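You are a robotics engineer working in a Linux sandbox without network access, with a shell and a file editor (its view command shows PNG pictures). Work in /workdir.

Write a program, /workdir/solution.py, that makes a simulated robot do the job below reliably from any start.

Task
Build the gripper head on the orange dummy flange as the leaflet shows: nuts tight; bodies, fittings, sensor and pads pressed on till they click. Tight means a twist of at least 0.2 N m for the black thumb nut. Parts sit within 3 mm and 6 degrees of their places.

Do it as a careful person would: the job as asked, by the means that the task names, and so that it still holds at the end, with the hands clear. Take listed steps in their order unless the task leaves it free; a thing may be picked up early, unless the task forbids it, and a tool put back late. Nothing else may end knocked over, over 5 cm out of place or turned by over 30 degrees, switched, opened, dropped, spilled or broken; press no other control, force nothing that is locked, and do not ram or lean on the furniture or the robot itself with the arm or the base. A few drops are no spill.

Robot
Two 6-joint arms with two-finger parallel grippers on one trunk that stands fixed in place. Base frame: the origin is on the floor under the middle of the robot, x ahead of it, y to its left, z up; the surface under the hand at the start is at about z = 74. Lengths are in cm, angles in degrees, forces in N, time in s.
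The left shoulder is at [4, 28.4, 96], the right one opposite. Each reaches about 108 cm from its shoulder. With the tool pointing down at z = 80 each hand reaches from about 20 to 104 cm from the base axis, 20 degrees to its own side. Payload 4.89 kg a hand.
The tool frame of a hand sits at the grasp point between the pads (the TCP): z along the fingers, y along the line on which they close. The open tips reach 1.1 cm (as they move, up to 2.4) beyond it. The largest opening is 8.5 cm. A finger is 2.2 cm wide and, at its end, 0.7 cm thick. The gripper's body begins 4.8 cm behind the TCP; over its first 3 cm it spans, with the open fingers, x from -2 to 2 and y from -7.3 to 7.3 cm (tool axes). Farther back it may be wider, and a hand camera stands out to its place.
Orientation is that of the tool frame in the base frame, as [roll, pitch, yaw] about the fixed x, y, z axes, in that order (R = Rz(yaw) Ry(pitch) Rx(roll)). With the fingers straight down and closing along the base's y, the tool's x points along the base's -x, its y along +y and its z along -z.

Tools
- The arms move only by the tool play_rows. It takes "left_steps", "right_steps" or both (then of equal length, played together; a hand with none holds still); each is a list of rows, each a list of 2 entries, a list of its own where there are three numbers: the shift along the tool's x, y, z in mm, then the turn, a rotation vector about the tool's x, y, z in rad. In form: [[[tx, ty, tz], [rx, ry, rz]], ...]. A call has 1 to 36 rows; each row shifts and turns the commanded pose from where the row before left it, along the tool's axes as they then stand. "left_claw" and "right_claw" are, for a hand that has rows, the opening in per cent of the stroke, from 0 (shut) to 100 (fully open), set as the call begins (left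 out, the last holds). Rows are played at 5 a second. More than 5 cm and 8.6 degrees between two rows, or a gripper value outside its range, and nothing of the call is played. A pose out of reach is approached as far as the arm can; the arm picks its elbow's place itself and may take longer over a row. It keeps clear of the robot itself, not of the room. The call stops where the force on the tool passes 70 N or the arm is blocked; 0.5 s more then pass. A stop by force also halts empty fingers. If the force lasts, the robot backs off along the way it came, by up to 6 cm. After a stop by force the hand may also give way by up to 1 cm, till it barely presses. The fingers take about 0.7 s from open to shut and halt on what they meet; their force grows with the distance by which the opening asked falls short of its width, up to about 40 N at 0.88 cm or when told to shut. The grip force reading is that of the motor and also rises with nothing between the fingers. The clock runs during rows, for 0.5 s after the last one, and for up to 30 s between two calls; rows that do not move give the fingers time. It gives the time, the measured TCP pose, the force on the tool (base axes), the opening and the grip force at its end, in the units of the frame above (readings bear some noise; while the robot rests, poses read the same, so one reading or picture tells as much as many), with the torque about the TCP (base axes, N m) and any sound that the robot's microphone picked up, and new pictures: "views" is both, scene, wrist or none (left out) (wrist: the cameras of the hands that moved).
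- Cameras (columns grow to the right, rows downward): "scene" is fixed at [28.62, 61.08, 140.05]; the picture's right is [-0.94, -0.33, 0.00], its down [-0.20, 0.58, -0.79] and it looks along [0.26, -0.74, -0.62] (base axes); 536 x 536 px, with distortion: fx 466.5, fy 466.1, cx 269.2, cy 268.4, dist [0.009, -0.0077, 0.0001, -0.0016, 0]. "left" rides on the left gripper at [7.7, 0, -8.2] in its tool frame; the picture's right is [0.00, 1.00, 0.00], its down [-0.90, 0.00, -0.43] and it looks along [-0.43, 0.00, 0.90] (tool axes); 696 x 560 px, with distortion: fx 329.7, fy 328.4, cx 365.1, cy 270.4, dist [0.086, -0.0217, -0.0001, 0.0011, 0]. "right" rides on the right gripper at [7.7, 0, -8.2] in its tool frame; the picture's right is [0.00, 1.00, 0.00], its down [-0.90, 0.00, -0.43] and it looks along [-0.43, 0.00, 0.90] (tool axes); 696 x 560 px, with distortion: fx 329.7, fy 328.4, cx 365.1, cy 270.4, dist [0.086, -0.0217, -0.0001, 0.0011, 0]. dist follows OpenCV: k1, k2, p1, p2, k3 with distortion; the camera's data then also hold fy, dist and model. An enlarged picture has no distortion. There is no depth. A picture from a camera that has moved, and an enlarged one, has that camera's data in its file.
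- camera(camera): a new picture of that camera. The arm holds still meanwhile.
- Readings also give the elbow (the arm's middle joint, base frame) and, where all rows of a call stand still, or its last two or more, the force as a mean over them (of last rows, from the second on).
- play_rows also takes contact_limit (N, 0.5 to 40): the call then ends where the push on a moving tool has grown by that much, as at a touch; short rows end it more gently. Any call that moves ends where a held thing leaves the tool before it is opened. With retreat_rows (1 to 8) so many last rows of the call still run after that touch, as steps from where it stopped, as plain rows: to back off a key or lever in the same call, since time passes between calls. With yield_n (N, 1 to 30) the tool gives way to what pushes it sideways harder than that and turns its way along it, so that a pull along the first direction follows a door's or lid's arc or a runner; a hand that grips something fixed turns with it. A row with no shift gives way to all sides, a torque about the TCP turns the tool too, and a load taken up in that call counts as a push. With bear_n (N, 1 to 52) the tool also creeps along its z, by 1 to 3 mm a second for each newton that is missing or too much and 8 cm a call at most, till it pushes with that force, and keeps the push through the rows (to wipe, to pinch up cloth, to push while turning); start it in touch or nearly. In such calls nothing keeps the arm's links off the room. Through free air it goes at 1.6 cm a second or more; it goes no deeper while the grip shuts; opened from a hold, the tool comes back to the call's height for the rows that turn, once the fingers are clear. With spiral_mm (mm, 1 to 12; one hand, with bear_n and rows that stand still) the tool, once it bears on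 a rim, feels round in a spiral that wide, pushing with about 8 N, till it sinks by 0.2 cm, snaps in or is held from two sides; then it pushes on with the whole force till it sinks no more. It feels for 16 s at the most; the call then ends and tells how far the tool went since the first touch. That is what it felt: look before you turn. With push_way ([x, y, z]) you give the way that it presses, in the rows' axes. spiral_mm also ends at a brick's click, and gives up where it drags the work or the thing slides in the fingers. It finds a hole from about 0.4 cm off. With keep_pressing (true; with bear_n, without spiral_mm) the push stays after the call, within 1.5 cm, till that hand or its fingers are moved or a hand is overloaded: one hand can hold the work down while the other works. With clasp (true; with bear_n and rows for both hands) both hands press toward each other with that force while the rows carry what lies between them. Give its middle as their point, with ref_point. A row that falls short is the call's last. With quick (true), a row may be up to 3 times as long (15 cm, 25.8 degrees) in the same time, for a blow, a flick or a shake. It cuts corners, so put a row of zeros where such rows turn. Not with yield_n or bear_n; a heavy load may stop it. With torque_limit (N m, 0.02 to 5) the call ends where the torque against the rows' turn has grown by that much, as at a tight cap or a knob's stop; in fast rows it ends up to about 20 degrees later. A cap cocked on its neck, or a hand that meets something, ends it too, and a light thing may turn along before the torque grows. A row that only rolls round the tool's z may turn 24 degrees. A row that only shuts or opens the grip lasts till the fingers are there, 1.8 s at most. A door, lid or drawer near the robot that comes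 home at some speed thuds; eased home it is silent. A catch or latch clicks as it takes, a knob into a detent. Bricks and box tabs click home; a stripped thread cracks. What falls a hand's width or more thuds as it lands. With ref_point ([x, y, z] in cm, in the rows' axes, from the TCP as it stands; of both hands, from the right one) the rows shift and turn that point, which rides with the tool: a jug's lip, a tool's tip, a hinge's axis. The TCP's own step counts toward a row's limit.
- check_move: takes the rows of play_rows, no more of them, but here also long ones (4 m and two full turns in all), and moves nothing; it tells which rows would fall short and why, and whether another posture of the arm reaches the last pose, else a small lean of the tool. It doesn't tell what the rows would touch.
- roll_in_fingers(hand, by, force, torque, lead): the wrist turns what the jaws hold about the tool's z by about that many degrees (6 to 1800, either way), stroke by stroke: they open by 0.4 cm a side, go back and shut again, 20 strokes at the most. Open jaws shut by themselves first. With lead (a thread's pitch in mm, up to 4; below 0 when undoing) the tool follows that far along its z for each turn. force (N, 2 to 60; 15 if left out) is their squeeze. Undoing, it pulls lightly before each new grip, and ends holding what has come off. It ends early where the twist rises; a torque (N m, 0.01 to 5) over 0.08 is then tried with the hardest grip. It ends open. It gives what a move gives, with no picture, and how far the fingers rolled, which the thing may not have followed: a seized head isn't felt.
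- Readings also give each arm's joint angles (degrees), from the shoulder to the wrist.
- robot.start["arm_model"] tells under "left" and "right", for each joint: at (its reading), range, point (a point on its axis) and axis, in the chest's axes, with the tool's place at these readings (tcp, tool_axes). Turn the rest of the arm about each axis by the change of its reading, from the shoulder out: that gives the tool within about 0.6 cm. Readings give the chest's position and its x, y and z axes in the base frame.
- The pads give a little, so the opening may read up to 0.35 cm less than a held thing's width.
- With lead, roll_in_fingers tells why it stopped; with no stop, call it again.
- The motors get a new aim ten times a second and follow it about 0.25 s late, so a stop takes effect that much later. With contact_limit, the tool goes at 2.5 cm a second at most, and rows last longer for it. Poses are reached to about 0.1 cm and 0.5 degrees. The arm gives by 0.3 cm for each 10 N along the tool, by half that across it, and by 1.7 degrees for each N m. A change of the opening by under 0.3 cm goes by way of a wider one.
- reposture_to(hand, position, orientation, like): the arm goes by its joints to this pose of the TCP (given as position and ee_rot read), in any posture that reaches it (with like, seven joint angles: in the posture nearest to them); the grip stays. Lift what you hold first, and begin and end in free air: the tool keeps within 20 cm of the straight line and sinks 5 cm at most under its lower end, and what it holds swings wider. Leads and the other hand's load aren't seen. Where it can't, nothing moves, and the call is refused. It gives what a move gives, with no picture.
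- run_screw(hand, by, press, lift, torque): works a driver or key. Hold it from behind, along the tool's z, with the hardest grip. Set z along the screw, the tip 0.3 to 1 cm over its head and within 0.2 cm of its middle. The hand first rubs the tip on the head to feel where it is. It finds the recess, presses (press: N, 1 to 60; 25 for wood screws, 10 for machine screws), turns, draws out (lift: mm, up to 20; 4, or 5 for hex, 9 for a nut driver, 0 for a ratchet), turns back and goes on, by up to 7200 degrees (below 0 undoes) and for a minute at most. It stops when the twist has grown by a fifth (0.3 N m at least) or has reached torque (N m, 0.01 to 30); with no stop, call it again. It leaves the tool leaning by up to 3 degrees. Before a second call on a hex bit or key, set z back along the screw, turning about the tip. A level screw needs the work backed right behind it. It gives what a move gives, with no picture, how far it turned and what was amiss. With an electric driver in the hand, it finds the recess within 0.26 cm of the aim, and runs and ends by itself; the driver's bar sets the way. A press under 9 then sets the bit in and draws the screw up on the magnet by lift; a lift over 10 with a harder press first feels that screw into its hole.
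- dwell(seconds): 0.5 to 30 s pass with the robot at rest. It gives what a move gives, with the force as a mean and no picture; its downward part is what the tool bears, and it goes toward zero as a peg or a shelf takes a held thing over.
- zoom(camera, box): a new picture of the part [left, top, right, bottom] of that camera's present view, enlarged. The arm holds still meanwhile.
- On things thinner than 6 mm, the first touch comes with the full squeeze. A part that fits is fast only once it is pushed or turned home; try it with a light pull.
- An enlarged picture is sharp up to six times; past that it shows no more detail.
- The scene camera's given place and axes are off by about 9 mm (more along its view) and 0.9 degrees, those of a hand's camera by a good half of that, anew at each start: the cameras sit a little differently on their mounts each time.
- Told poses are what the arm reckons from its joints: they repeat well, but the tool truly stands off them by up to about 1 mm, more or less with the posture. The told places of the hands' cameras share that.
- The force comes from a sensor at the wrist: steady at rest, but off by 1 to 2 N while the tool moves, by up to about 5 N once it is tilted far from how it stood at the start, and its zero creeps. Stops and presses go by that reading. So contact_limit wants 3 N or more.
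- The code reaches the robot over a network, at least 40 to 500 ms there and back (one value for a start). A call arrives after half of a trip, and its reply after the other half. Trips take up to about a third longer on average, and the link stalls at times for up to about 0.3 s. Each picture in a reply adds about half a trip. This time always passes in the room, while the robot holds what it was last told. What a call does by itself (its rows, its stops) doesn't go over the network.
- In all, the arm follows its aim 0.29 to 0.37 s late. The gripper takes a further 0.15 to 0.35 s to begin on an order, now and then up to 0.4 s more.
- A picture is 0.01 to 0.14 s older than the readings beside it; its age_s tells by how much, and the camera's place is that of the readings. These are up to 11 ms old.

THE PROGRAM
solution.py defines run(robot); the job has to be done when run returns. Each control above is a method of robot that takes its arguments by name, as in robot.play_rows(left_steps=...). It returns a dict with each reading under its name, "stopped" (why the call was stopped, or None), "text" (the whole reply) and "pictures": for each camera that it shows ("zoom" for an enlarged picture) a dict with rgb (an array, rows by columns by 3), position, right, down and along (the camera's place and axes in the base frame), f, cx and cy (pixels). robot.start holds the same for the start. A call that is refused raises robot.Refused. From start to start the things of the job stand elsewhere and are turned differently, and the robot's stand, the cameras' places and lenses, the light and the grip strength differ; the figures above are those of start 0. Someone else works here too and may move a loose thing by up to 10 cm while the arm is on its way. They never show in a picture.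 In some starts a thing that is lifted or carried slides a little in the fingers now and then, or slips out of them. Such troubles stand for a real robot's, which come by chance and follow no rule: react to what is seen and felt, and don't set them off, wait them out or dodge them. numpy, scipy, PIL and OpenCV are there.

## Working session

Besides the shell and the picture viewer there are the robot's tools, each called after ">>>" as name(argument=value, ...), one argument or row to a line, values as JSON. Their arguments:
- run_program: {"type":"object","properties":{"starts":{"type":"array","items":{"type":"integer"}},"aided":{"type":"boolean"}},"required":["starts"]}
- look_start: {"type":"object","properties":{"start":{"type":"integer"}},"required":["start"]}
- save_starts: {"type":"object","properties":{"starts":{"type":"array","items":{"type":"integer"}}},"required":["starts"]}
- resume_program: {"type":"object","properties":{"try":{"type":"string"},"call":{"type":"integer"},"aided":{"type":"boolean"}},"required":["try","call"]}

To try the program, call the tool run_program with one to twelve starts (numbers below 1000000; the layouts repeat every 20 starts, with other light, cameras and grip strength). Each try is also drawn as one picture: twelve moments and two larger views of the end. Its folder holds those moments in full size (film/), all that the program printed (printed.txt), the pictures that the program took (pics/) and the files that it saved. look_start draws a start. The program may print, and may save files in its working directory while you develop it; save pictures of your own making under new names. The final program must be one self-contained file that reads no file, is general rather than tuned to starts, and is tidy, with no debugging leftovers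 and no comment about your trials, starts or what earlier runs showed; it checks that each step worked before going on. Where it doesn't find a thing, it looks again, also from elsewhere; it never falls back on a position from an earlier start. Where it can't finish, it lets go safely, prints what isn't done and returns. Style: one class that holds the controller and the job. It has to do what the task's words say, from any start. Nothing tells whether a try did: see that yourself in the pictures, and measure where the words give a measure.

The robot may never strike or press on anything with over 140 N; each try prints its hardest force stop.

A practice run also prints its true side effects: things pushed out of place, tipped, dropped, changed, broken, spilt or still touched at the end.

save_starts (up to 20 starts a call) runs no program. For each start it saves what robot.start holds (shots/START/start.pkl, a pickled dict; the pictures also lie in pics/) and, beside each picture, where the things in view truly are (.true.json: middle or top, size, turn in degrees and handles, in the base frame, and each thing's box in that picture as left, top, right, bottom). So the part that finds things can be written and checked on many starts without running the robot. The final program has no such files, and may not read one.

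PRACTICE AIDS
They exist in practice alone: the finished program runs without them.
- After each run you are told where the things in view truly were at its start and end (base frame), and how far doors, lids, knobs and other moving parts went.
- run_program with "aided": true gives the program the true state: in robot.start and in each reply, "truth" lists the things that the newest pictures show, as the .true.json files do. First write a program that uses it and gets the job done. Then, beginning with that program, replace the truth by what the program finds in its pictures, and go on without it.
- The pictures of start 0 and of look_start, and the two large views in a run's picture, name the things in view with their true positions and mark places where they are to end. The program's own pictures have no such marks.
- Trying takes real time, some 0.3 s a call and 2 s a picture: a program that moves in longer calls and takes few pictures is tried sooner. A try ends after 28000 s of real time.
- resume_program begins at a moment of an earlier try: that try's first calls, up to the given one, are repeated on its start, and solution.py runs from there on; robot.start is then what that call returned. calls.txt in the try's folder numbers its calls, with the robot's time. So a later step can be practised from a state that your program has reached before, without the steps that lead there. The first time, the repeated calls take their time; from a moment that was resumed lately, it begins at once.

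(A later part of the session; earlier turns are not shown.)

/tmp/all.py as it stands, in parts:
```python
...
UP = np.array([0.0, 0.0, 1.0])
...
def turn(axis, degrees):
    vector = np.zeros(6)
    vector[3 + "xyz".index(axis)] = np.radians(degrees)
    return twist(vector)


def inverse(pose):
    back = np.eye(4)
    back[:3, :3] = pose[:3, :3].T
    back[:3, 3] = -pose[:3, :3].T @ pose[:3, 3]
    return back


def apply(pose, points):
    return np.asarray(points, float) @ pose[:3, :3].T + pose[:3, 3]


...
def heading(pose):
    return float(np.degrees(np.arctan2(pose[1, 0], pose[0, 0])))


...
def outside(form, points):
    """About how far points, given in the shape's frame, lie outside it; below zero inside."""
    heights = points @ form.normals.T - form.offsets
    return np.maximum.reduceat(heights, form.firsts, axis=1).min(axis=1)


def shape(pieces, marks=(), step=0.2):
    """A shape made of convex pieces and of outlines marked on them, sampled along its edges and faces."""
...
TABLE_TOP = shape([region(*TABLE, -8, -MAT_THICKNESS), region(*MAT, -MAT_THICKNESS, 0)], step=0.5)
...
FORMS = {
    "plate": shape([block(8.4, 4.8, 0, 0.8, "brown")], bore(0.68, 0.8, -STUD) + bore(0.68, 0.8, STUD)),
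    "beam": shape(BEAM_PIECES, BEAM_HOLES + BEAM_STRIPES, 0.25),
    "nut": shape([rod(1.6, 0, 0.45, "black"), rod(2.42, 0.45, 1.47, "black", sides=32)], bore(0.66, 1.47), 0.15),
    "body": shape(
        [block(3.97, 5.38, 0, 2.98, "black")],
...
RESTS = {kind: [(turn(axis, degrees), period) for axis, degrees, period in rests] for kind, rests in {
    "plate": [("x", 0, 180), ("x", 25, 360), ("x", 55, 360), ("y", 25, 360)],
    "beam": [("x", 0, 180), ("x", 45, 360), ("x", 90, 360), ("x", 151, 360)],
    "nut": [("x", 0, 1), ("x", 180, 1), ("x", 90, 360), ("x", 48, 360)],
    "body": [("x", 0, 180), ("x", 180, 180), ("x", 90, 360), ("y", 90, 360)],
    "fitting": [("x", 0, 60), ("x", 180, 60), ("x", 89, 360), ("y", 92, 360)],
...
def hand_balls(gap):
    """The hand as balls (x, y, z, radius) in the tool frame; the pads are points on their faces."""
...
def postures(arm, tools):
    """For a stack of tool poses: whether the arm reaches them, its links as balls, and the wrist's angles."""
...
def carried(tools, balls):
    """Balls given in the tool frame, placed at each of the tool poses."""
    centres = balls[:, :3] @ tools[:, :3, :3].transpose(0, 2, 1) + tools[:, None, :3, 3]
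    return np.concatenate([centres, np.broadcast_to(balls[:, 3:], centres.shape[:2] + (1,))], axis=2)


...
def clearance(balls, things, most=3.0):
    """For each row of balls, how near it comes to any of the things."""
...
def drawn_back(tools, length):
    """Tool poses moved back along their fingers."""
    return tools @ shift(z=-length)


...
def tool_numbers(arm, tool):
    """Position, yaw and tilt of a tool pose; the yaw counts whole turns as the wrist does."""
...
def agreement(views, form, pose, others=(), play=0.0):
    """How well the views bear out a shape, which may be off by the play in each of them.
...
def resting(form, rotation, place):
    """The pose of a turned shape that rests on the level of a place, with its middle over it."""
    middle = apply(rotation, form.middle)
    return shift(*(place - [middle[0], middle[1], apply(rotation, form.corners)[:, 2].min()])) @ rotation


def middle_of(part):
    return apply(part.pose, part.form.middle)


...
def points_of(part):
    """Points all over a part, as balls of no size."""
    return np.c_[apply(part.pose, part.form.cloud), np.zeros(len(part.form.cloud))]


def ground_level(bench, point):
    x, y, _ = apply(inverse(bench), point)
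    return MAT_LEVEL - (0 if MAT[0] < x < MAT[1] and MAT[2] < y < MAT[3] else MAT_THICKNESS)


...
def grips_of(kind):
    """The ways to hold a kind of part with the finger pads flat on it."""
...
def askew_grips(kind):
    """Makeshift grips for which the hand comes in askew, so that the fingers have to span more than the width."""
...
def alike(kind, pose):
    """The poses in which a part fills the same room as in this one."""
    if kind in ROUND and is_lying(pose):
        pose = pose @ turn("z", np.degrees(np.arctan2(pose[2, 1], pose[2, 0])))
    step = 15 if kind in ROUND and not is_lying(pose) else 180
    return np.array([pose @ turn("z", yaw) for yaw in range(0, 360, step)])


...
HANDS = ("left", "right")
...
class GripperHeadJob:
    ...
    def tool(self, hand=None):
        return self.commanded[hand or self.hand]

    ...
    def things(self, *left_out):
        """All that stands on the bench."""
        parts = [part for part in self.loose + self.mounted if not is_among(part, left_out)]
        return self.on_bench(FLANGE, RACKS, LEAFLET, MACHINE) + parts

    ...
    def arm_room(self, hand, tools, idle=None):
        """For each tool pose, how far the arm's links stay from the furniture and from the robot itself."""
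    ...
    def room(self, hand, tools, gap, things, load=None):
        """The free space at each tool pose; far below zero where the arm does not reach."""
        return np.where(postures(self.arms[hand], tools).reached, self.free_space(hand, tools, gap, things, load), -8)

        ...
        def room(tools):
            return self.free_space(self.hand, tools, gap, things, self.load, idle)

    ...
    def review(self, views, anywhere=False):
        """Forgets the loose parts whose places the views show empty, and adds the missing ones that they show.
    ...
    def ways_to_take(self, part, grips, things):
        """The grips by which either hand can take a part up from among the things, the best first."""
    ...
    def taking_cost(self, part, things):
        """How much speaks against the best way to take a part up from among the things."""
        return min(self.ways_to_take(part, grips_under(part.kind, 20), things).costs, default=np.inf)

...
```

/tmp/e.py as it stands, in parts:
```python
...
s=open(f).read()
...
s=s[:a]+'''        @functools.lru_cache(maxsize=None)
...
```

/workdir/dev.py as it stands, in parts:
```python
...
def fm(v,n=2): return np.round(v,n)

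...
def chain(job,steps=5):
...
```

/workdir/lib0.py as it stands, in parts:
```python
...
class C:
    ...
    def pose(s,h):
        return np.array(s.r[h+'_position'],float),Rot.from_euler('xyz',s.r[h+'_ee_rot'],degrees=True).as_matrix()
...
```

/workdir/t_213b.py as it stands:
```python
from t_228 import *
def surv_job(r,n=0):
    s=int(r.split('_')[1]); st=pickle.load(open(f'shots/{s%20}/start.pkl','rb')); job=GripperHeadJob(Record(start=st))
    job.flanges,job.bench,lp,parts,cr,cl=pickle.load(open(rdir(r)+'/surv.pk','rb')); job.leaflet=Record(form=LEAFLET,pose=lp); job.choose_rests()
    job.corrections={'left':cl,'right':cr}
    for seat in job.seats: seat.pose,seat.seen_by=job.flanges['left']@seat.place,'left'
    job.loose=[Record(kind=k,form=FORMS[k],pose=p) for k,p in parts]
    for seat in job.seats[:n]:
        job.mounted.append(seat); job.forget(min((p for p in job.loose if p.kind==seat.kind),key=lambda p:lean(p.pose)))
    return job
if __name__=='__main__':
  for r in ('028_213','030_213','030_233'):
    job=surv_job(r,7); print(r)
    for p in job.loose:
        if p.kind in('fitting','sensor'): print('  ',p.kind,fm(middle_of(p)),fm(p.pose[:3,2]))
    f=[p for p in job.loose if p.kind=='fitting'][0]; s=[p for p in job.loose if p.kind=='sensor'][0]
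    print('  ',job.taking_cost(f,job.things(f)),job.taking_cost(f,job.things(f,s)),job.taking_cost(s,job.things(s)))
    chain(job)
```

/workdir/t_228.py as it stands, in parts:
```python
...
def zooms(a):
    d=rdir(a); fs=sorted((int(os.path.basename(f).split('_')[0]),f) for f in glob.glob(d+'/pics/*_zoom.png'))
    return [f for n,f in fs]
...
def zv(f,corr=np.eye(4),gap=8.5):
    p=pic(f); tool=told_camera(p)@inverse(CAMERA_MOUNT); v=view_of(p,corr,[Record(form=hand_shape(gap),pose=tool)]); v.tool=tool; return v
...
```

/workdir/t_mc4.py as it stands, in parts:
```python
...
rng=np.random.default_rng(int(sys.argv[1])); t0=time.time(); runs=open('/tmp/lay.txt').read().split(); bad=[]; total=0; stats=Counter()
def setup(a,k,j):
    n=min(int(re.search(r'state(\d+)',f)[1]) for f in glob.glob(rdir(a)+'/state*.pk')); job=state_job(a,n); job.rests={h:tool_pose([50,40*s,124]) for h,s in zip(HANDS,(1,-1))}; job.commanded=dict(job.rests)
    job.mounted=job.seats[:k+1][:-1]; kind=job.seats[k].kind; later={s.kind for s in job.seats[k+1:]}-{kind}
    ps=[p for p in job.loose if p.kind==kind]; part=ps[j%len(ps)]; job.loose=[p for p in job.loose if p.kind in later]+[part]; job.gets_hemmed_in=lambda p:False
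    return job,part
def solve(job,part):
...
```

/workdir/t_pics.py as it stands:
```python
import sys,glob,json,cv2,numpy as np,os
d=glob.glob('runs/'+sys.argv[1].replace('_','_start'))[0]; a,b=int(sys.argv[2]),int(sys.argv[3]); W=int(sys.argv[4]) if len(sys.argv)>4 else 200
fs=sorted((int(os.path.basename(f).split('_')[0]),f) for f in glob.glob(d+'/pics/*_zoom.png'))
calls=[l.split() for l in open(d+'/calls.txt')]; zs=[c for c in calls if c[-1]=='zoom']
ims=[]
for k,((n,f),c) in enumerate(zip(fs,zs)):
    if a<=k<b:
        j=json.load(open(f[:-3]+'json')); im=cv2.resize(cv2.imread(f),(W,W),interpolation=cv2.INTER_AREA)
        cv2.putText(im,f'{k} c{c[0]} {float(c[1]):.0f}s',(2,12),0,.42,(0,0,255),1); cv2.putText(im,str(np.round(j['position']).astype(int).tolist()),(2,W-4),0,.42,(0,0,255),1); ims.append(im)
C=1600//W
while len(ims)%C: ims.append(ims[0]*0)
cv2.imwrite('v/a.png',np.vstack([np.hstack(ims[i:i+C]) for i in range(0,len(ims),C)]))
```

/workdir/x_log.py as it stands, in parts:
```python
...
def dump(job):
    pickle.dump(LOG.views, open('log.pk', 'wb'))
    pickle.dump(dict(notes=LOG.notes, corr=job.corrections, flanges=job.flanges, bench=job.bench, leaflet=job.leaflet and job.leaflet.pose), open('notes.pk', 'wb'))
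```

View /workdir/v/a.png

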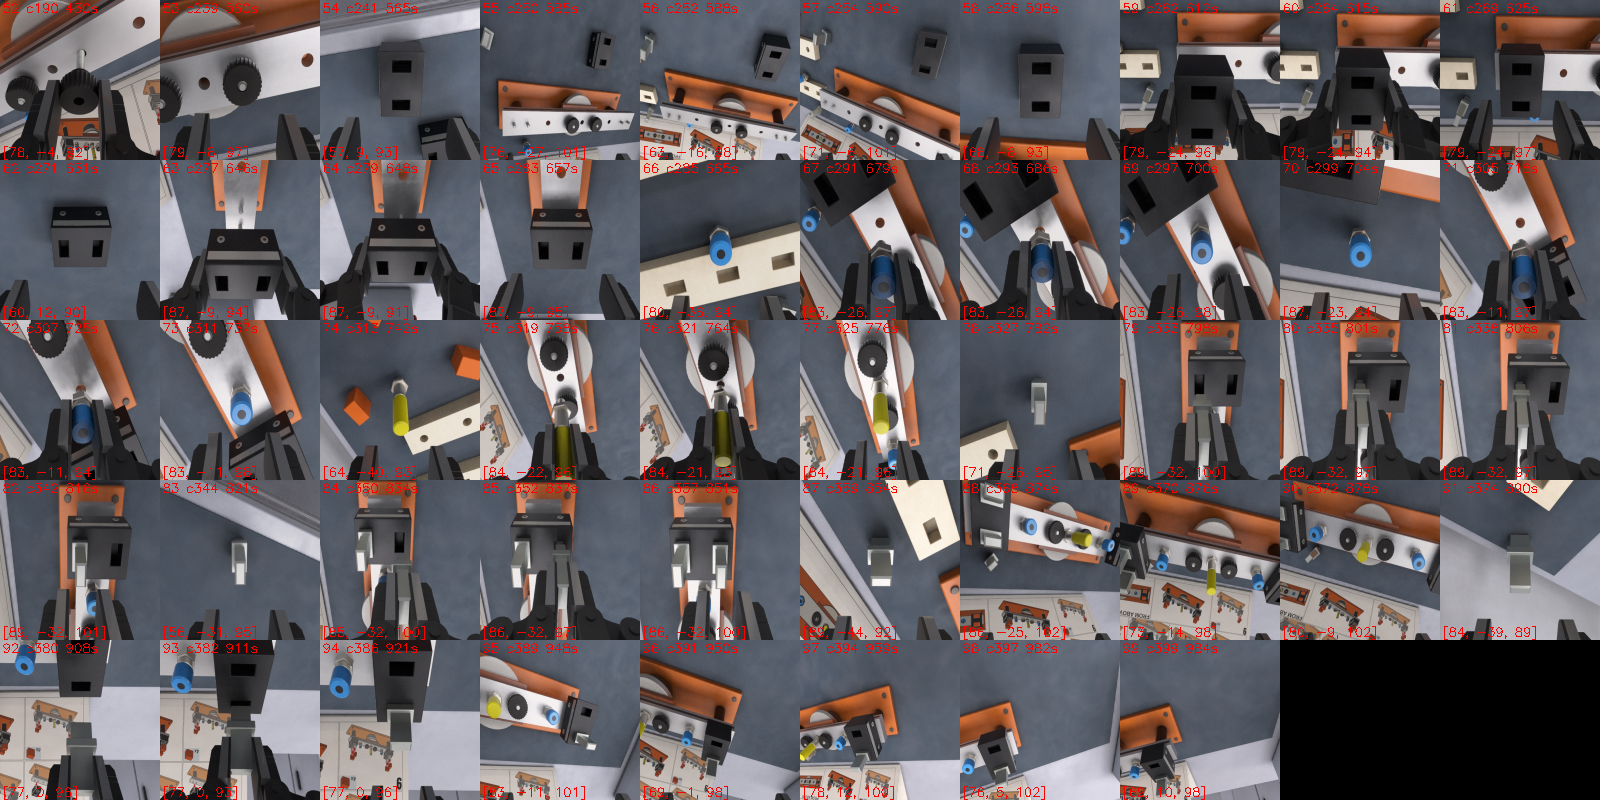

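View /workdir/runs/033_start256/film.png

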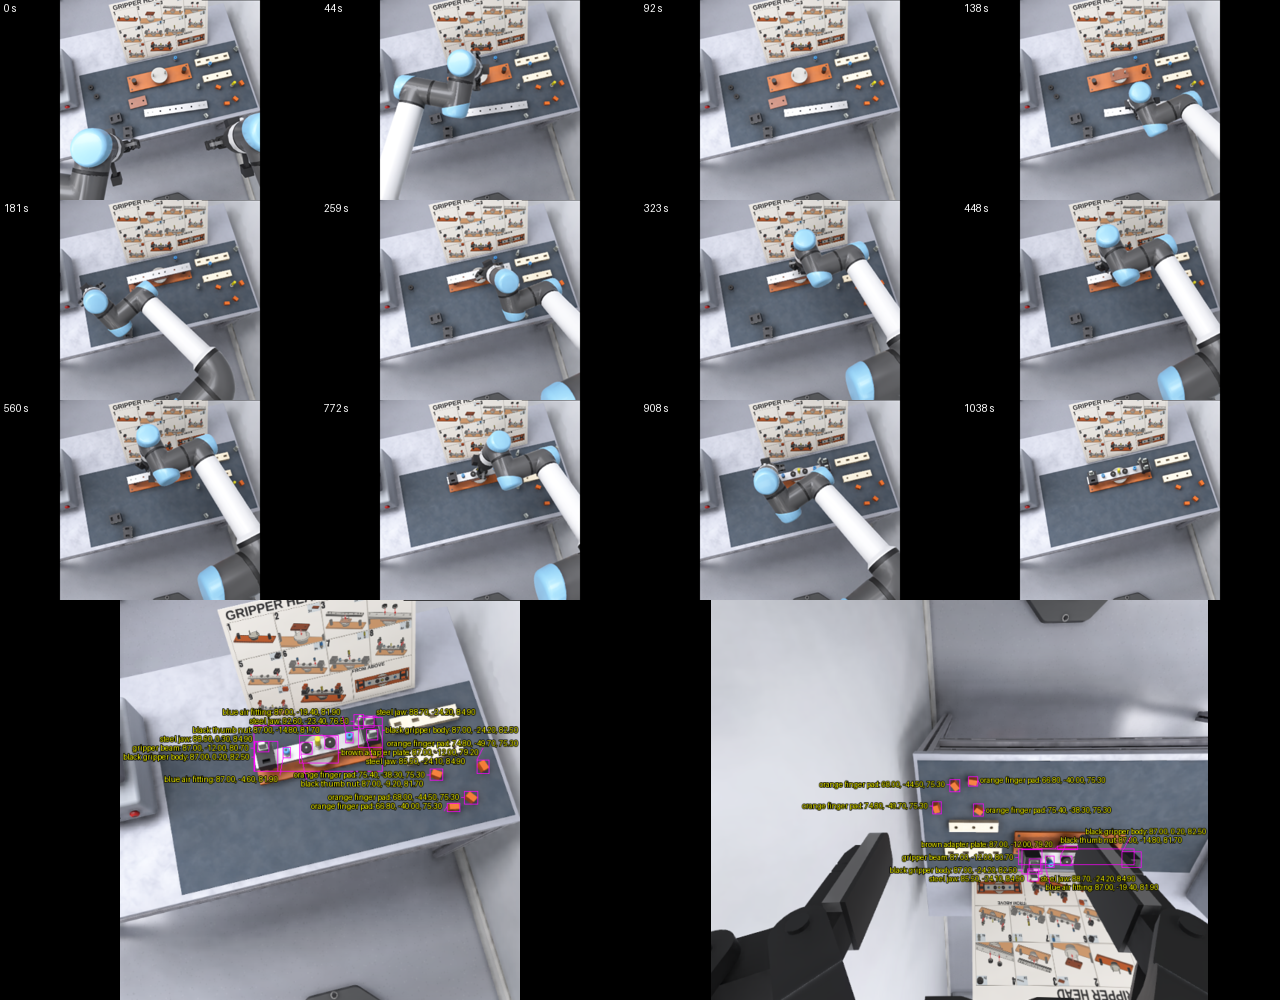

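```bash
cd /workdir && cat > t_256.py <<'EOF'
from t_213b import *
job=surv_job('033_256',9); Z=zooms('033_256')
job.loose=[p for p in job.loose if p.kind!='jaw' or middle_of(p)[1]<-50]; job.mounted+=job.seats[9:11]
def m(p): return fm(middle_of(p)),fm(p.pose[:3,2]),round(heading(p.pose)),{k:round(float(v),2) for k,v in vars(p.match).items()},p.sure
def hv(k,gap=8.5):
    o=[(sum(agreement([v],s.form,job.bench@s.place,job.things(s)).merit for s in job.mounted[2:9]),h,v) for h in HANDS for v in [zv(Z[k],job.corrections[h],gap)]]
    e,h,v=max(o,key=lambda e:e[0]); print(k,h,[round(x[0],2) for x in o],fm(v.tool[:3,3],1)); return v
job.hand='right'
V=[hv(k) for k in (88,89,90)]; job.review(V,True)
j=job.loose[-1]; print(j.kind,m(j), fm(job.leaflet.pose[:3,3]))
job.loose=[p for p in job.loose if p.kind!='jaw' or p is j]; job.mounted.append(job.seats[11])
pickle.dump(j.pose,open('/tmp/j256.pk','wb'))
th=job.things(j)
print('all',job.taking_cost(j,th))
for t in th:
    c=job.taking_cost(j,[x for x in th if x is not t])
    if np.isfinite(c): print('without',getattr(t,'kind',None),fm(t.pose[:3,3],1),c)
chain(job)
EOF
OMP_NUM_THREADS=1 python t_256.py; sed -n 1,55p src/20_models.py
```

```text
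88 right [np.float64(-129.79), np.float64(-17.22)] [ 93.9 -20.9  94.5]
89 right [np.float64(-121.82), np.float64(-52.35)] [ 83.2 -13.1  94.6]
90 right [np.float64(-113.2), np.float64(-25.08)] [89.5 -9.5 95.5]
jaw (array([ 92.67, -23.43,  76.47]), array([-0., -0.,  1.]), 133, {'edges': 0.8, 'explained': 0.93, 'length': 37.11, 'colours': 0.94, 'merit': 21.55}, np.True_) [ 86.88 -12.08  74.49]
all inf
     push None 20s


# ---------------------------------------------------------------------------------- the bench and parts
# The bench frame lies on the mat under the flange's middle: x away from the robot, y along the flange.
# A part's frame lies in the middle of its underside, with z up as it is mounted.

MAT_LEVEL = 74.2
MAT_THICKNESS = 0.2
MAT = (-25.3, 10.68, -41.97, 38.48)
TABLE = (-26.94, 32.78, -42.9, 100.0)
STUD, STUD_TOP, POST, PORT, SLOT = 2.8, 8.37, 12.2, 7.4, 1.6
DISC_TOP, PLATE_TOP, BEAM_TOP = 4.5, 5.32, 6.72
NUT_LEAD = 0.17  # a little more than the thread's pitch, so that the nut is pushed on lightly
BOTH = (-1, 1)


def region(x0, x1, y0, y1, z0, z1):
    return block(x1 - x0, y1 - y0, z0, z1, None, (x0 + x1) / 2, (y0 + y1) / 2)


def pin(diameter, z0, z1, tip, x=0.0, y=0.0):
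    return [rod(diameter, z0, z1 - 0.13, "steel", x, y, 12), rod(diameter, z1 - 0.13, z1, "steel", x, y, 12, tip)]


def bore(diameter, height, x=0.0):
    """The two mouths of a hole that goes right through."""
    return [circle(diameter, height, x), circle(diameter, 0, x)[::-1]]


FLANGE = shape(
    [block(7.97, 30.94, 0, 0.87, "orange"), rod(5.24, 0.87, 3.61, "black", sides=28),
     rod(7.79, 3.61, DISC_TOP, "steel", sides=48)]
    + [rod(2.14, 0.87, 5.27, "black", y=side * POST) for side in BOTH]
    + [piece for side in BOTH for piece in pin(0.6, DISC_TOP, STUD_TOP, 0.4, y=side * STUD)],
    [circle(0.87, 1.0, a * 2.9, b * 14.3, 12) for a in BOTH for b in BOTH], 0.3)
RACKS = shape(
    [block(3.2, 14, 0, 1.5, None, -6, -27.5), block(3.6, 17, 0, 1.5, None, 3, -27.5)],
    [circle(0.9, 1.5, -6, -27.5 + 5 * k) for k in (-1, 0, 1)]
    + [rectangle(0.95, 1.74, 1.5, 3, -27.5 + 4.5 * k) for k in (-1.5, -0.5, 0.5, 1.5)], 0.4)
LEAFLET = shape([solid(rectangle(17, 42, 0, 20.25, -7), rectangle(0.3, 42, 25.5, 28.5, -7), None),
                 region(11.75, 31.1, -28, 14, -0.2, 0)], step=0.6)
LEAFLET_RANGE = shape([solid(rectangle(20, 54, 0, 20.7, -6), rectangle(2, 54, 25.5, 28.5, -6), None)], step=60)
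MACHINE = shape([region(-5.7, 20.5, 39.9, 70, -0.2, 13), region(-7, -5.7, 41.6, 54, 4.5, 9),
                 region(-1.4, 19, 41.6, 62.5, 13, 23), region(0.6, 19, 41.6, 48, 23, 38)], step=3)
WALL = shape([region(-120, 120, -80, -48, -74, 150)], step=60)
TABLE_TOP = shape([region(*TABLE, -8, -MAT_THICKNESS), region(*MAT, -MAT_THICKNESS, 0)], step=0.5)

BEAM_PIECES = [block(30, 3.62, 0, 1.38, "steel")] + [
    piece for side in BOTH for off in (-1.1, 1.1) for piece in pin(0.5, 1.38, 2.29, 0.3, side * POST + off)]
BEAM_HOLES = [mouth for x in (-PORT, -STUD, 0, STUD, PORT) for mouth in bore(0.67 if abs(x) == STUD else 0.79, 1.38, x)]
BEAM_STRIPES = [apply(turn("z", yaw) @ turn("x", 90), rectangle(29.6, 0.39, 1.83, y=0.69)) for yaw in (0, 180)]
PLAIN_BEAM = shape(BEAM_PIECES, BEAM_HOLES, 0.25)  # for fine measuring, which the stripes' close lines would mislead
BODY_SIDE_MARKS = [rectangle(0.62, 5.04, 2, -2.31), circle(0.6, 2, -1, -1.7, 12), circle(0.6, 2, -1, 1.7, 12)]

FORMS = {
```

```bash
cd /workdir && cat > t_256b.py <<'EOF'
from t_213b import *
def j256():
    job=surv_job('033_256',9); job.loose=[p for p in job.loose if p.kind!='jaw']; job.mounted+=job.seats[9:12]; job.hand='right'
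    j=Record(kind='jaw',form=FORMS['jaw'],pose=pickle.load(open('/tmp/j256.pk','rb'))); job.loose.append(j); return job,j
def why(job,hand,T,gap,th):
    b=carried(T[None],hand_balls(gap)); p=postures(job.arms[hand],T[None]); o=[]
    for t in th:
        c=np.array([clearance(b[:,[i]],[t])[0] for i in range(b.shape[1])]); 
        if c.min()<.6: o.append((getattr(t,'kind',[n for n in ('FLANGE','RACKS','LEAFLET','MACHINE') if globals()[n] is t.form]),round(float(c.min()),2),fm(hand_balls(gap)[c.argmin()],1).tolist()))
    return bool(p.reached[0]),round(float(p.bend[0])),round(float(p.spin[0])),round(float(job.arm_room(hand,T[None])[0]),1),o
if __name__=='__main__':
    job,j=j256(); th=job.things(j)
    for name,G in (('flat',grips_of('jaw')),('askew',askew_grips('jaw'))):
      for hand in HANDS:
        T=(alike('jaw',j.pose)[:,None]@G.approaches).reshape(-1,4,4); W=np.tile(G.spans,2); ok=(T[:,2,2]<-.4)&postures(job.arms[hand],T).reached; T,W=T[ok],W[ok]
        r=np.zeros(len(T))
        for w in set(W): r[W==w]=job.room(hand,T[W==w],w+.5,th)
        print(name,hand,len(T))
        for k in np.argsort(-r)[:3]: print('  ',round(r[k],2),W[k],fm(tool_numbers(job.arms[hand],T[k]),1),why(job,hand,T[k],W[k]+.5,th),fm([job.room(hand,drawn_back(T[k],l)[None],W[k]+.5,th)[0] for l in (.6,1.7,3.2,5,7.5)]))
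EOF
OMP_NUM_THREADS=1 python t_256b.py
```

```text
flat left 6
   -2.44 0.8 [ 91.3 -22.   79.3 -46.7 -43.7 -41.1] (True, 17, -11, 0.1, [(['FLANGE'], -2.04, [0.0, 0.0, -10.3, 4.1]), ('plate', -0.34, [8.3, 0.0, -9.4, 2.4]), ('beam', -1.31, [0.0, -2.4, -2.3, 0.8]), ('nut', -2.21, [0.0, 0.0, -10.3, 4.1]), ('nut', 0.13, [0.0, 0.0, -13.5, 4.4]), ('body', -1.36, [-1.2, -3.2, -2.7, 0.8]), ('fitting', -1.22, [1.0, -1.3, -4.9, 1.0]), ('sensor', -2.44, [0.0, 0.0, -10.3, 4.1]), ('jaw', 0.21, [-1.2, -3.2, -2.7, 0.8]), ('jaw', -0.09, [0.0, -4.5, -4.9, 1.4])]) [-2.74 -2.45 -1.87 -1.55 -1.18]
   -2.69 0.8 [ 91.1 -21.8  78.9 -46.7 -43.7 -41.1] (True, 19, -11, -0.4, [(['FLANGE'], -2.32, [0.0, 0.0, -10.3, 4.1]), ('plate', 0.13, [8.3, 0.0, -9.4, 2.4]), ('beam', -1.68, [1.0, -1.3, -4.9, 1.0]), ('nut', -2.69, [0.0, 0.0, -10.3, 4.1]), ('nut', 0.09, [0.0, 0.0, -13.5, 4.4]), ('body', -1.08, [0.0, -4.5, -4.9, 1.4]), ('fitting', -1.26, [1.0, -1.3, -4.9, 1.0]), ('sensor', -2.32, [0.0, 0.0, -13.5, 4.4]), ('jaw', 0.11, [0.0, -4.5, -4.9, 1.4])]) [-2.39 -2.79 -2.02 -1.73 -1.02]
   -2.81 0.8 [ 91.3 -22.   78.7 -46.7 -43.7 -41.1] (True, 16, -11, -0.5, [(['FLANGE'], -2.45, [0.0, 0.0, -10.3, 4.1]), ('plate', 0.08, [0.0, 0.0, -10.3, 4.1]), ('beam', -1.58, [1.0, -1.3, -4.9, 1.0]), ('nut', -2.81, [0.0, 0.0, -10.3, 4.1]), ('nut', 0.13, [0.0, 0.0, -13.5, 4.4]), ('body', -1.28, [0.0, -4.5, -4.9, 1.4]), ('fitting', -1.43, [0.0, -2.5, -8.6, 2.5]), ('sensor', -2.46, [0.0, 0.0, -13.5, 4.4]), ('jaw', 0.14, [0.0, -4.5, -4.9, 1.4])]) [-2.51 -2.69 -2.16 -1.89 -1.18]
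flat right 1124
   0.05 1.6 [ 93.3 -22.8  79.6  43.3   0.   -0. ] (True, 31, 40, 5.4, [('beam', 0.44, [1.2, 3.6, -2.7, 0.8]), ('body', 0.05, [1.2, 2.8, -2.3, 0.8]), ('jaw', 0.06, [0.0, 2.5, -8.6, 2.5])]) [0.05 0.05 0.24 0.34 1.28]
   0.05 1.6 [ 93.3 -22.8  79.6  43.3   0.   -0. ] (True, 31, 40, 5.4, [('beam', 0.44, [1.2, 3.6, -2.7, 0.8]), ('body', 0.05, [1.2, 2.8, -2.3, 0.8]), ('jaw', 0.06, [0.0, 2.5, -8.6, 2.5])]) [0.05 0.05 0.24 0.34 1.28]
   0.05 1.6 [  93.3  -22.8   79.9 -136.7    0.    -0. ] (True, 31, -140, 5.4, [('body', 0.05, [-1.2, -2.8, -2.3, 0.8]), ('fitting', 0.46, [-1.2, -3.6, -2.7, 0.8]), ('jaw', 0.06, [0.0, -2.5, -8.6, 2.5])]) [0.05 0.05 0.49 0.51 1.06]
askew left 0
askew right 4679
   0.44 2.25 [ 92.9 -23.6  79.3  23.3   7.3   6.9] (True, 18, 22, 5.4, [('body', 0.44, [1.2, 3.1, -2.3, 0.8])]) [ 0.18 -8.   -8.   -8.   -8.  ]
   0.43 2.25 [ 92.9 -23.6  79.6  23.3   7.3   6.9] (True, 18, 22, 5.4, [('body', 0.43, [1.2, 3.1, -2.3, 0.8]), ('jaw', 0.48, [0.0, 4.9, -4.9, 1.4])]) [ 0.33 -8.   -8.   -8.   -8.  ]
   0.41 2.25 [ 92.9 -23.6  79.   23.3   7.3   6.9] (True, 19, 22, 5.4, [('body', 0.41, [1.2, 3.1, -2.3, 0.8])]) [ 0.42 -8.   -8.   -8.   -8.  ]
```

```bash
cd /workdir && cat t_mc4.py; echo ------; cat t_mc3.py; echo -----; cat t_hard.py; sed -n '/def check_load/,/def sight/p' src/70_mount.py
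```

```text
from dev import *
rng=np.random.default_rng(int(sys.argv[1])); t0=time.time(); runs=open('/tmp/lay.txt').read().split(); bad=[]; total=0; stats=Counter()
def setup(a,k,j):
    n=min(int(re.search(r'state(\d+)',f)[1]) for f in glob.glob(rdir(a)+'/state*.pk')); job=state_job(a,n); job.rests={h:tool_pose([50,40*s,124]) for h,s in zip(HANDS,(1,-1))}; job.commanded=dict(job.rests)
    job.mounted=job.seats[:k+1][:-1]; kind=job.seats[k].kind; later={s.kind for s in job.seats[k+1:]}-{kind}
    ps=[p for p in job.loose if p.kind==kind]; part=ps[j%len(ps)]; job.loose=[p for p in job.loose if p.kind in later]+[part]; job.gets_hemmed_in=lambda p:False
    return job,part
def solve(job,part):
    seat=job.open_seats()[0]; out=[]
    for i in range(7):
        pl=job.choose(seat)
        if pl and pl.goal is seat: return out+[f'ok{pl.cost:.0f}']
        if pl:
            out.append(('det' if pl.part is part else 'clear')+f'{pl.cost:.0f}'+'a'*int(pl.span!=pl.width)); job.forget(pl.part); job.loose.append(pl.goal)
            if pl.part is part: part=pl.goal
            continue
        pls=[]
        for p in pushes(part):
            q=job.plan_push(part,p)
            if q: q.push=p; pls.append(q)
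        pl=cheapest(pls)
        if not pl: return out+['NONE']
        out.append(f'{"drag" if pl.on_top else "push"}{slope(pl.start):.0f}'); part.pose=pl.push.moved.pose; job.failed_grips.append(pl.start)
    return out
if __name__=='__main__' and len(sys.argv)>2:
  while time.time()-t0<float(sys.argv[2]):
    a=runs[rng.integers(20)]; k=rng.choice([3,3,5,7,7,8,12,12,12,12,12,16,16,16]); j=rng.integers(4); job,part=setup(a,k,j); m=middle_of(part)
    for _ in range(30):
        rests=RESTS[part.kind][:3 if part.kind=='nut' else 9]; p=np.r_[m[:2]+rng.normal(0,3,2),0]; p[2]=ground_level(job.bench,p)
        part.pose=resting(part.form,turn('z',rng.uniform(0,360))@rests[rng.integers(1,len(rests))][0],p)
        if clearance(points_of(part),job.things(part))>0 and -outside(TABLE_TOP, apply(inverse(job.bench), [p]) * [1, 1, 0] - 4 * UP)[0]>.5: break
    else: continue
    pose=part.pose; out=solve(job,part); total+=1; stats[re.sub(r'\d','',' '.join(out))]+=1
    if not out[-1].startswith('ok'): bad.append((a,k,j,pose)); print(a,part.kind,job.bench[:2,3].round(),fm(p-job.bench[:3,3],0)[:2],fm(pose[:3,2],1),out,flush=True)
  print(total,len(bad),dict(stats)); pickle.dump(bad,open(f'/tmp/bad{sys.argv[1]}.pk','wb'))
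------
from dev import *
import copy
# parts moved by someone else: which cannot be taken without pushes
rng=np.random.default_rng(int(sys.argv[1])); t0=time.time(); runs={}
for d in sorted(glob.glob('/workdir/runs/0[12]*_start*')):
    if glob.glob(d+'/state*.pk') and int(d.split('/')[-1][:3])>=15: runs[int(d.split('start')[1])%20]=d.split('/')[-1].replace('_start','_')
hard=[]; total=0
while time.time()-t0<float(sys.argv[2]):
    a=runs[rng.choice(list(runs))]; n=min(int(re.search(r'state(\d+)',f)[1]) for f in glob.glob(rdir(a)+'/state*.pk')); job=state_job(a,n); lf=job.leaflet; job.leaflet=None; job.rests={}; job.choose_rests(); job.leaflet=lf
    for _ in range(12):
        kind=rng.choice(['plate']*5+['nut','body']*2+['beam','sensor','jaw','pad','fitting']); ps=[p for p in job.loose if p.kind==kind]
        if not ps: continue
        part=ps[rng.integers(len(ps))]; old=part.pose; w=turn('z',rng.uniform(0,360))[:3,0]*rng.uniform(4,10); part.pose=shift(*w)@old
        m=middle_of(part); edge=-outside(TABLE_TOP, apply(inverse(job.bench), [m]) * [1, 1, 0] - 4 * UP)[0]
        part.pose=grounded(part,job.bench)
        if edge>1.5 and clearance(points_of(part),job.things(part))>0.5 and min(np.linalg.norm(m[:2]-x.base[:2]) for x in job.arms.values())<92:
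            total+=1
            if not np.isfinite(job.taking_cost(part,job.things(*job.loose))):
                if not len(job.ways_to_take(part,grips_of(kind),job.things(*job.loose)).costs):
                    hard.append((a,n,kind,part.pose)); print(a,kind,job.bench[:2,3].round(),fm(apply(inverse(job.bench),m)[:2],1),round(heading(part.pose)),flush=True)
        part.pose=old
print(total,len(hard),len(runs)); pickle.dump(hard,open(f'/tmp/hard{sys.argv[1]}.pk','wb'))
-----
from dev import *
hard=sum([pickle.load(open(f'/tmp/hard{k}.pk','rb')) for k in (1,2)],[])
sel=eval(sys.argv[1])
for k in sel:
    a,n,kind,pose=hard[k]; job=state_job(a,n); lf=job.leaflet; job.leaflet=None; job.rests={}; job.choose_rests(); job.leaflet=lf
    part=Record(kind=kind,form=FORMS[kind],pose=pose); job.loose=[p for p in job.loose if p.kind!=kind]+[part]; seat=next(s for s in job.seats if s.kind==kind); out=[]; t=time.time()
    job.gets_hemmed_in=lambda p:False
    for i in range(7):
        pl=job.choose(seat)
        if pl and pl.part.kind!=kind: out.append('clear'); job.forget(pl.part); job.loose.append(pl.goal); continue
        if pl: out.append(f'take{pl.cost:.0f}'+'askew'*int(pl.span!=pl.width)); break
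        pls=[]
        for p in pushes(part):
            q=job.plan_push(part,p)
            if q: q.push=p; pls.append(q)
        pl=cheapest(pls)
        if not pl: out.append('NONE'); break
        out.append(f'{"drag" if getattr(pl.push,"on_top",0) else "push"}{slope(pl.start):.0f}'); part.pose=pl.push.moved.pose
    print(k,kind,job.bench[0,3].round(),fm(apply(inverse(job.bench),apply(pose,part.form.middle))[:2],0),' '.join(out),round(time.time()-t),flush=True)
    def check_load(self):
        if "left the tool" in (self.reply["stopped"] or ""):
            self.play([STILL] * 2, 0)
        if self.gap() < 0.3:
            self.load = None
            raise Setback("the part slipped out of the fingers")

    def carry(self, goal):
        arrived = self.travel(goal, settle=2)
        self.check_load()
        if not arrived:
            self.dead_ends[self.hand] += 1
            raise Setback("there is no way to carry the part")

    def aim(self, goal):
        """The tool pose, near the present one, that has the load in the goal's pose."""
        return nearest_alike(goal.kind, goal.pose, self.tool() @ self.load.grip) @ inverse(self.load.grip)

    def sight(self, goal, views):
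```

```bash
cd /workdir && cat > t_mc5.py <<'EOF'
import sys
A=sys.argv[:]; sys.argv=A[:2]
from t_mc4 import *
# drops below the carrying path, of parts that start level with or behind the flange
if __name__=='__main__':
  cases=[]
  while time.time()-t0<float(A[2]):
    a=runs[rng.integers(20)]; k=rng.choice([3,5,7,7,8,10,11,12,12,14,15,16,16]); j=rng.integers(4); job,part=setup(a,k,j); m=middle_of(part)
    if m[0]<job.bench[0,3]+3: continue
    s=job.bench@job.seats[k].place
    for _ in range(30):
        rests=RESTS[part.kind][:3 if part.kind=='nut' else 9]; p=np.r_[m[:2]+rng.uniform(0,1)*(s[:2,3]-m[:2])+rng.normal(0,2,2),0]; p[2]=ground_level(job.bench,p)
        part.pose=resting(part.form,turn('z',rng.uniform(0,360))@rests[0 if rng.random()<.3 else rng.integers(1,len(rests))][0],p)
        if clearance(points_of(part),job.things(part))>0 and -outside(TABLE_TOP, apply(inverse(job.bench), [p]) * [1, 1, 0] - 4 * UP)[0]>.5: break
    else: continue
    total+=1; th=job.things(*job.loose)
    if len(job.ways_to_take(part,grips_of(part.kind),th).costs) or len(job.ways_to_take(part,askew_grips(part.kind),th).costs): continue
    bad.append((a,k,j,part.pose)); print(a,k,part.kind,job.bench[:2,3].round(),fm(p-job.bench[:3,3],1)[:2],fm(part.pose[:3,2],1),flush=True)
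  print(total,len(bad)); pickle.dump(bad,open(f'/tmp/strip{A[1]}.pk','wb'))
EOF
(OMP_NUM_THREADS=1 python t_mc5.py 1 200 > o1.txt 2>&1 &) ; OMP_NUM_THREADS=1 python t_mc5.py 2 200 > o2.txt 2>&1; sleep 8; cat o1.txt o2.txt; python t_pics.py 033_254 18 138 133;  ls runs/033_start254/pics/*zoom.png | wc -l
```

```text
018_63 10 jaw [ 67. -12.] [  7.9 -11.1] [ 0.9  0.4 -0.1]
018_69 11 jaw [ 72. -12.] [ 18.2 -36.7] [ 0.8  0.6 -0.1]
019_131 12 jaw [ 87. -12.] [ 8.7 -5.5] [-0.4  0.9 -0.1]
019_127 11 jaw [ 72. -17.] [5.9 6.7] [ 0.3 -0.9 -0.1]
019_136 10 jaw [ 87. -12.] [  7.1 -38. ] [ 1.  -0.1 -0.1]
023_120 7 fitting [ 62. -12.] [ 15.3 -23.6] [0. 0. 1.]
019_127 12 jaw [ 72. -17.] [6.6 8.9] [-0.4  0.9 -0.1]
017_106 10 jaw [ 62. -12.] [  7. -13.] [-0.1  1.  -0.1]
110 8
019_136 12 jaw [ 87. -12.] [  6.3 -16.2] [ 0.8  0.6 -0.1]
021_158 12 jaw [ 77. -17.] [ 6.2 -3.5] [ 0.1 -1.  -0.1]
023_120 16 pad [ 62. -12.] [5.7 9.2] [ 0.8 -0.6  0. ]
017_108 7 fitting [ 62. -22.] [ 20.8 -29.5] [ 0. -0. -1.]
019_136 7 fitting [ 87. -12.] [ 7.2 -7.7] [ 0.6  0.8 -0. ]
019_136 7 fitting [ 87. -12.] [ 6.9 -8.6] [ 0.2  1.  -0. ]
023_120 7 fitting [ 62. -12.] [ 14.9 -25.9] [ 0.8 -0.6 -0. ]
018_63 11 jaw [ 67. -12.] [5.  4.1] [ 0.2 -1.  -0.1]
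019_131 11 jaw [ 87. -12.] [ 7.8 -0.8] [-0.8  0.5 -0.1]
019_131 16 pad [ 87. -12.] [  7.6 -14.3] [0. 0. 1.]
023_159 10 jaw [ 62. -17.] [  6.7 -14.3] [ 0.2  1.  -0.1]
018_63 11 jaw [ 67. -12.] [ 6.5 -1.2] [-0.1  1.  -0.1]
019_131 10 jaw [ 87. -12.] [ 4.5 -7.7] [0. 0. 1.]
018_69 8 sensor [ 72. -12.] [ 5.  -5.7] [-0.1 -1.  -0. ]
109 14
312
```

View /workdir/v/a.png

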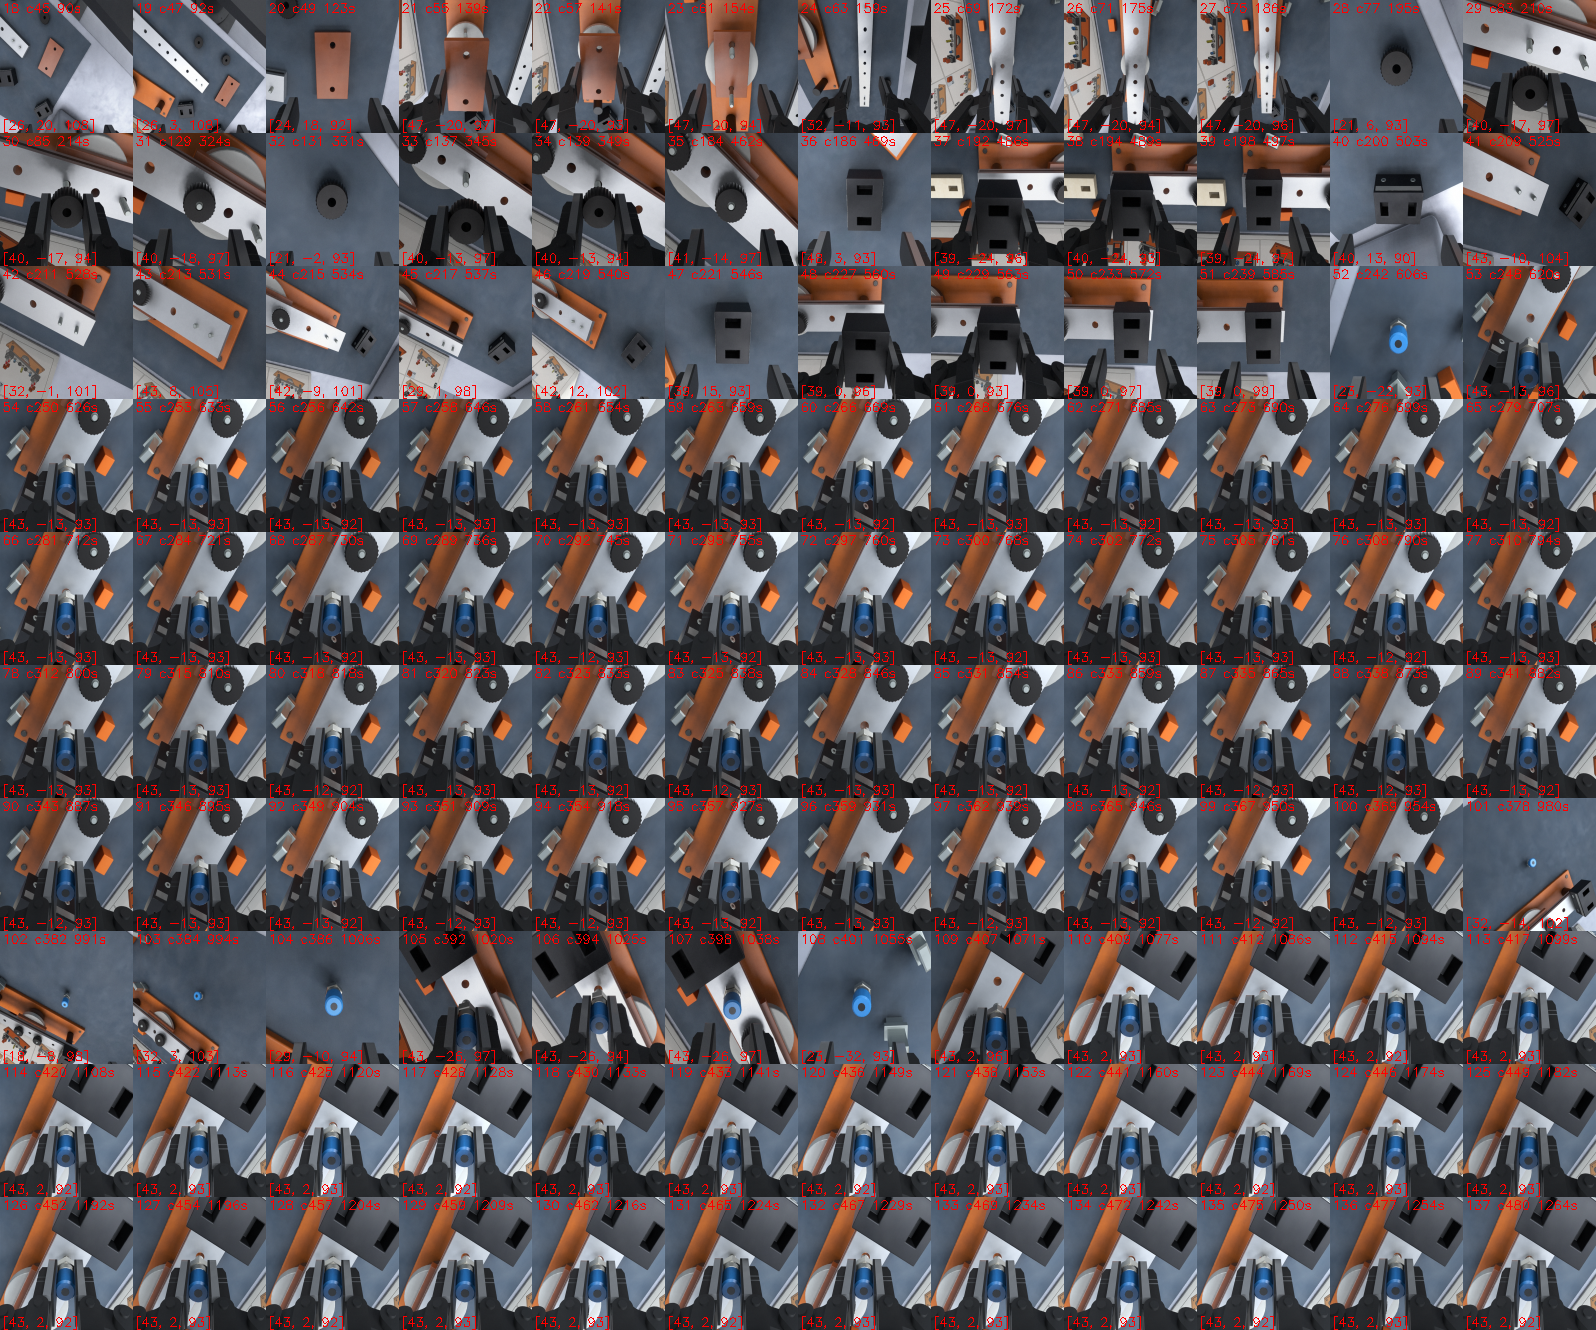

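```bash
cd /workdir && cat > t_strip.py <<'EOF'
import sys
A=sys.argv[:]; sys.argv=A[:2]
from t_mc4 import *
cases=sum([pickle.load(open(f'/tmp/strip{k}.pk','rb')) for k in (1,2)],[])+[('019_136',12,0,pickle.load(open('/tmp/j256.pk','rb')))]
for n in (eval(A[2]) if len(A)>2 else range(int(A[1]),len(cases),2)):
    a,k,j,pose=cases[n]; job,part=setup(a,k,j); part.pose=pose; t=time.time()
    print(n,part.kind,job.bench[:2,3].round(),fm(middle_of(part)-job.bench[:3,3],1)[:2],fm(pose[:3,2],1),solve(job,part),round(time.time()-t),flush=True)
EOF
(OMP_NUM_THREADS=1 python t_strip.py 0 > o1.txt 2>&1 &) ; (OMP_NUM_THREADS=1 python t_strip.py 1 > o2.txt 2>&1 &); python t_pics.py 033_254 138 312 106; cp v/a.png v/b.png
```

```text
(no output)
```

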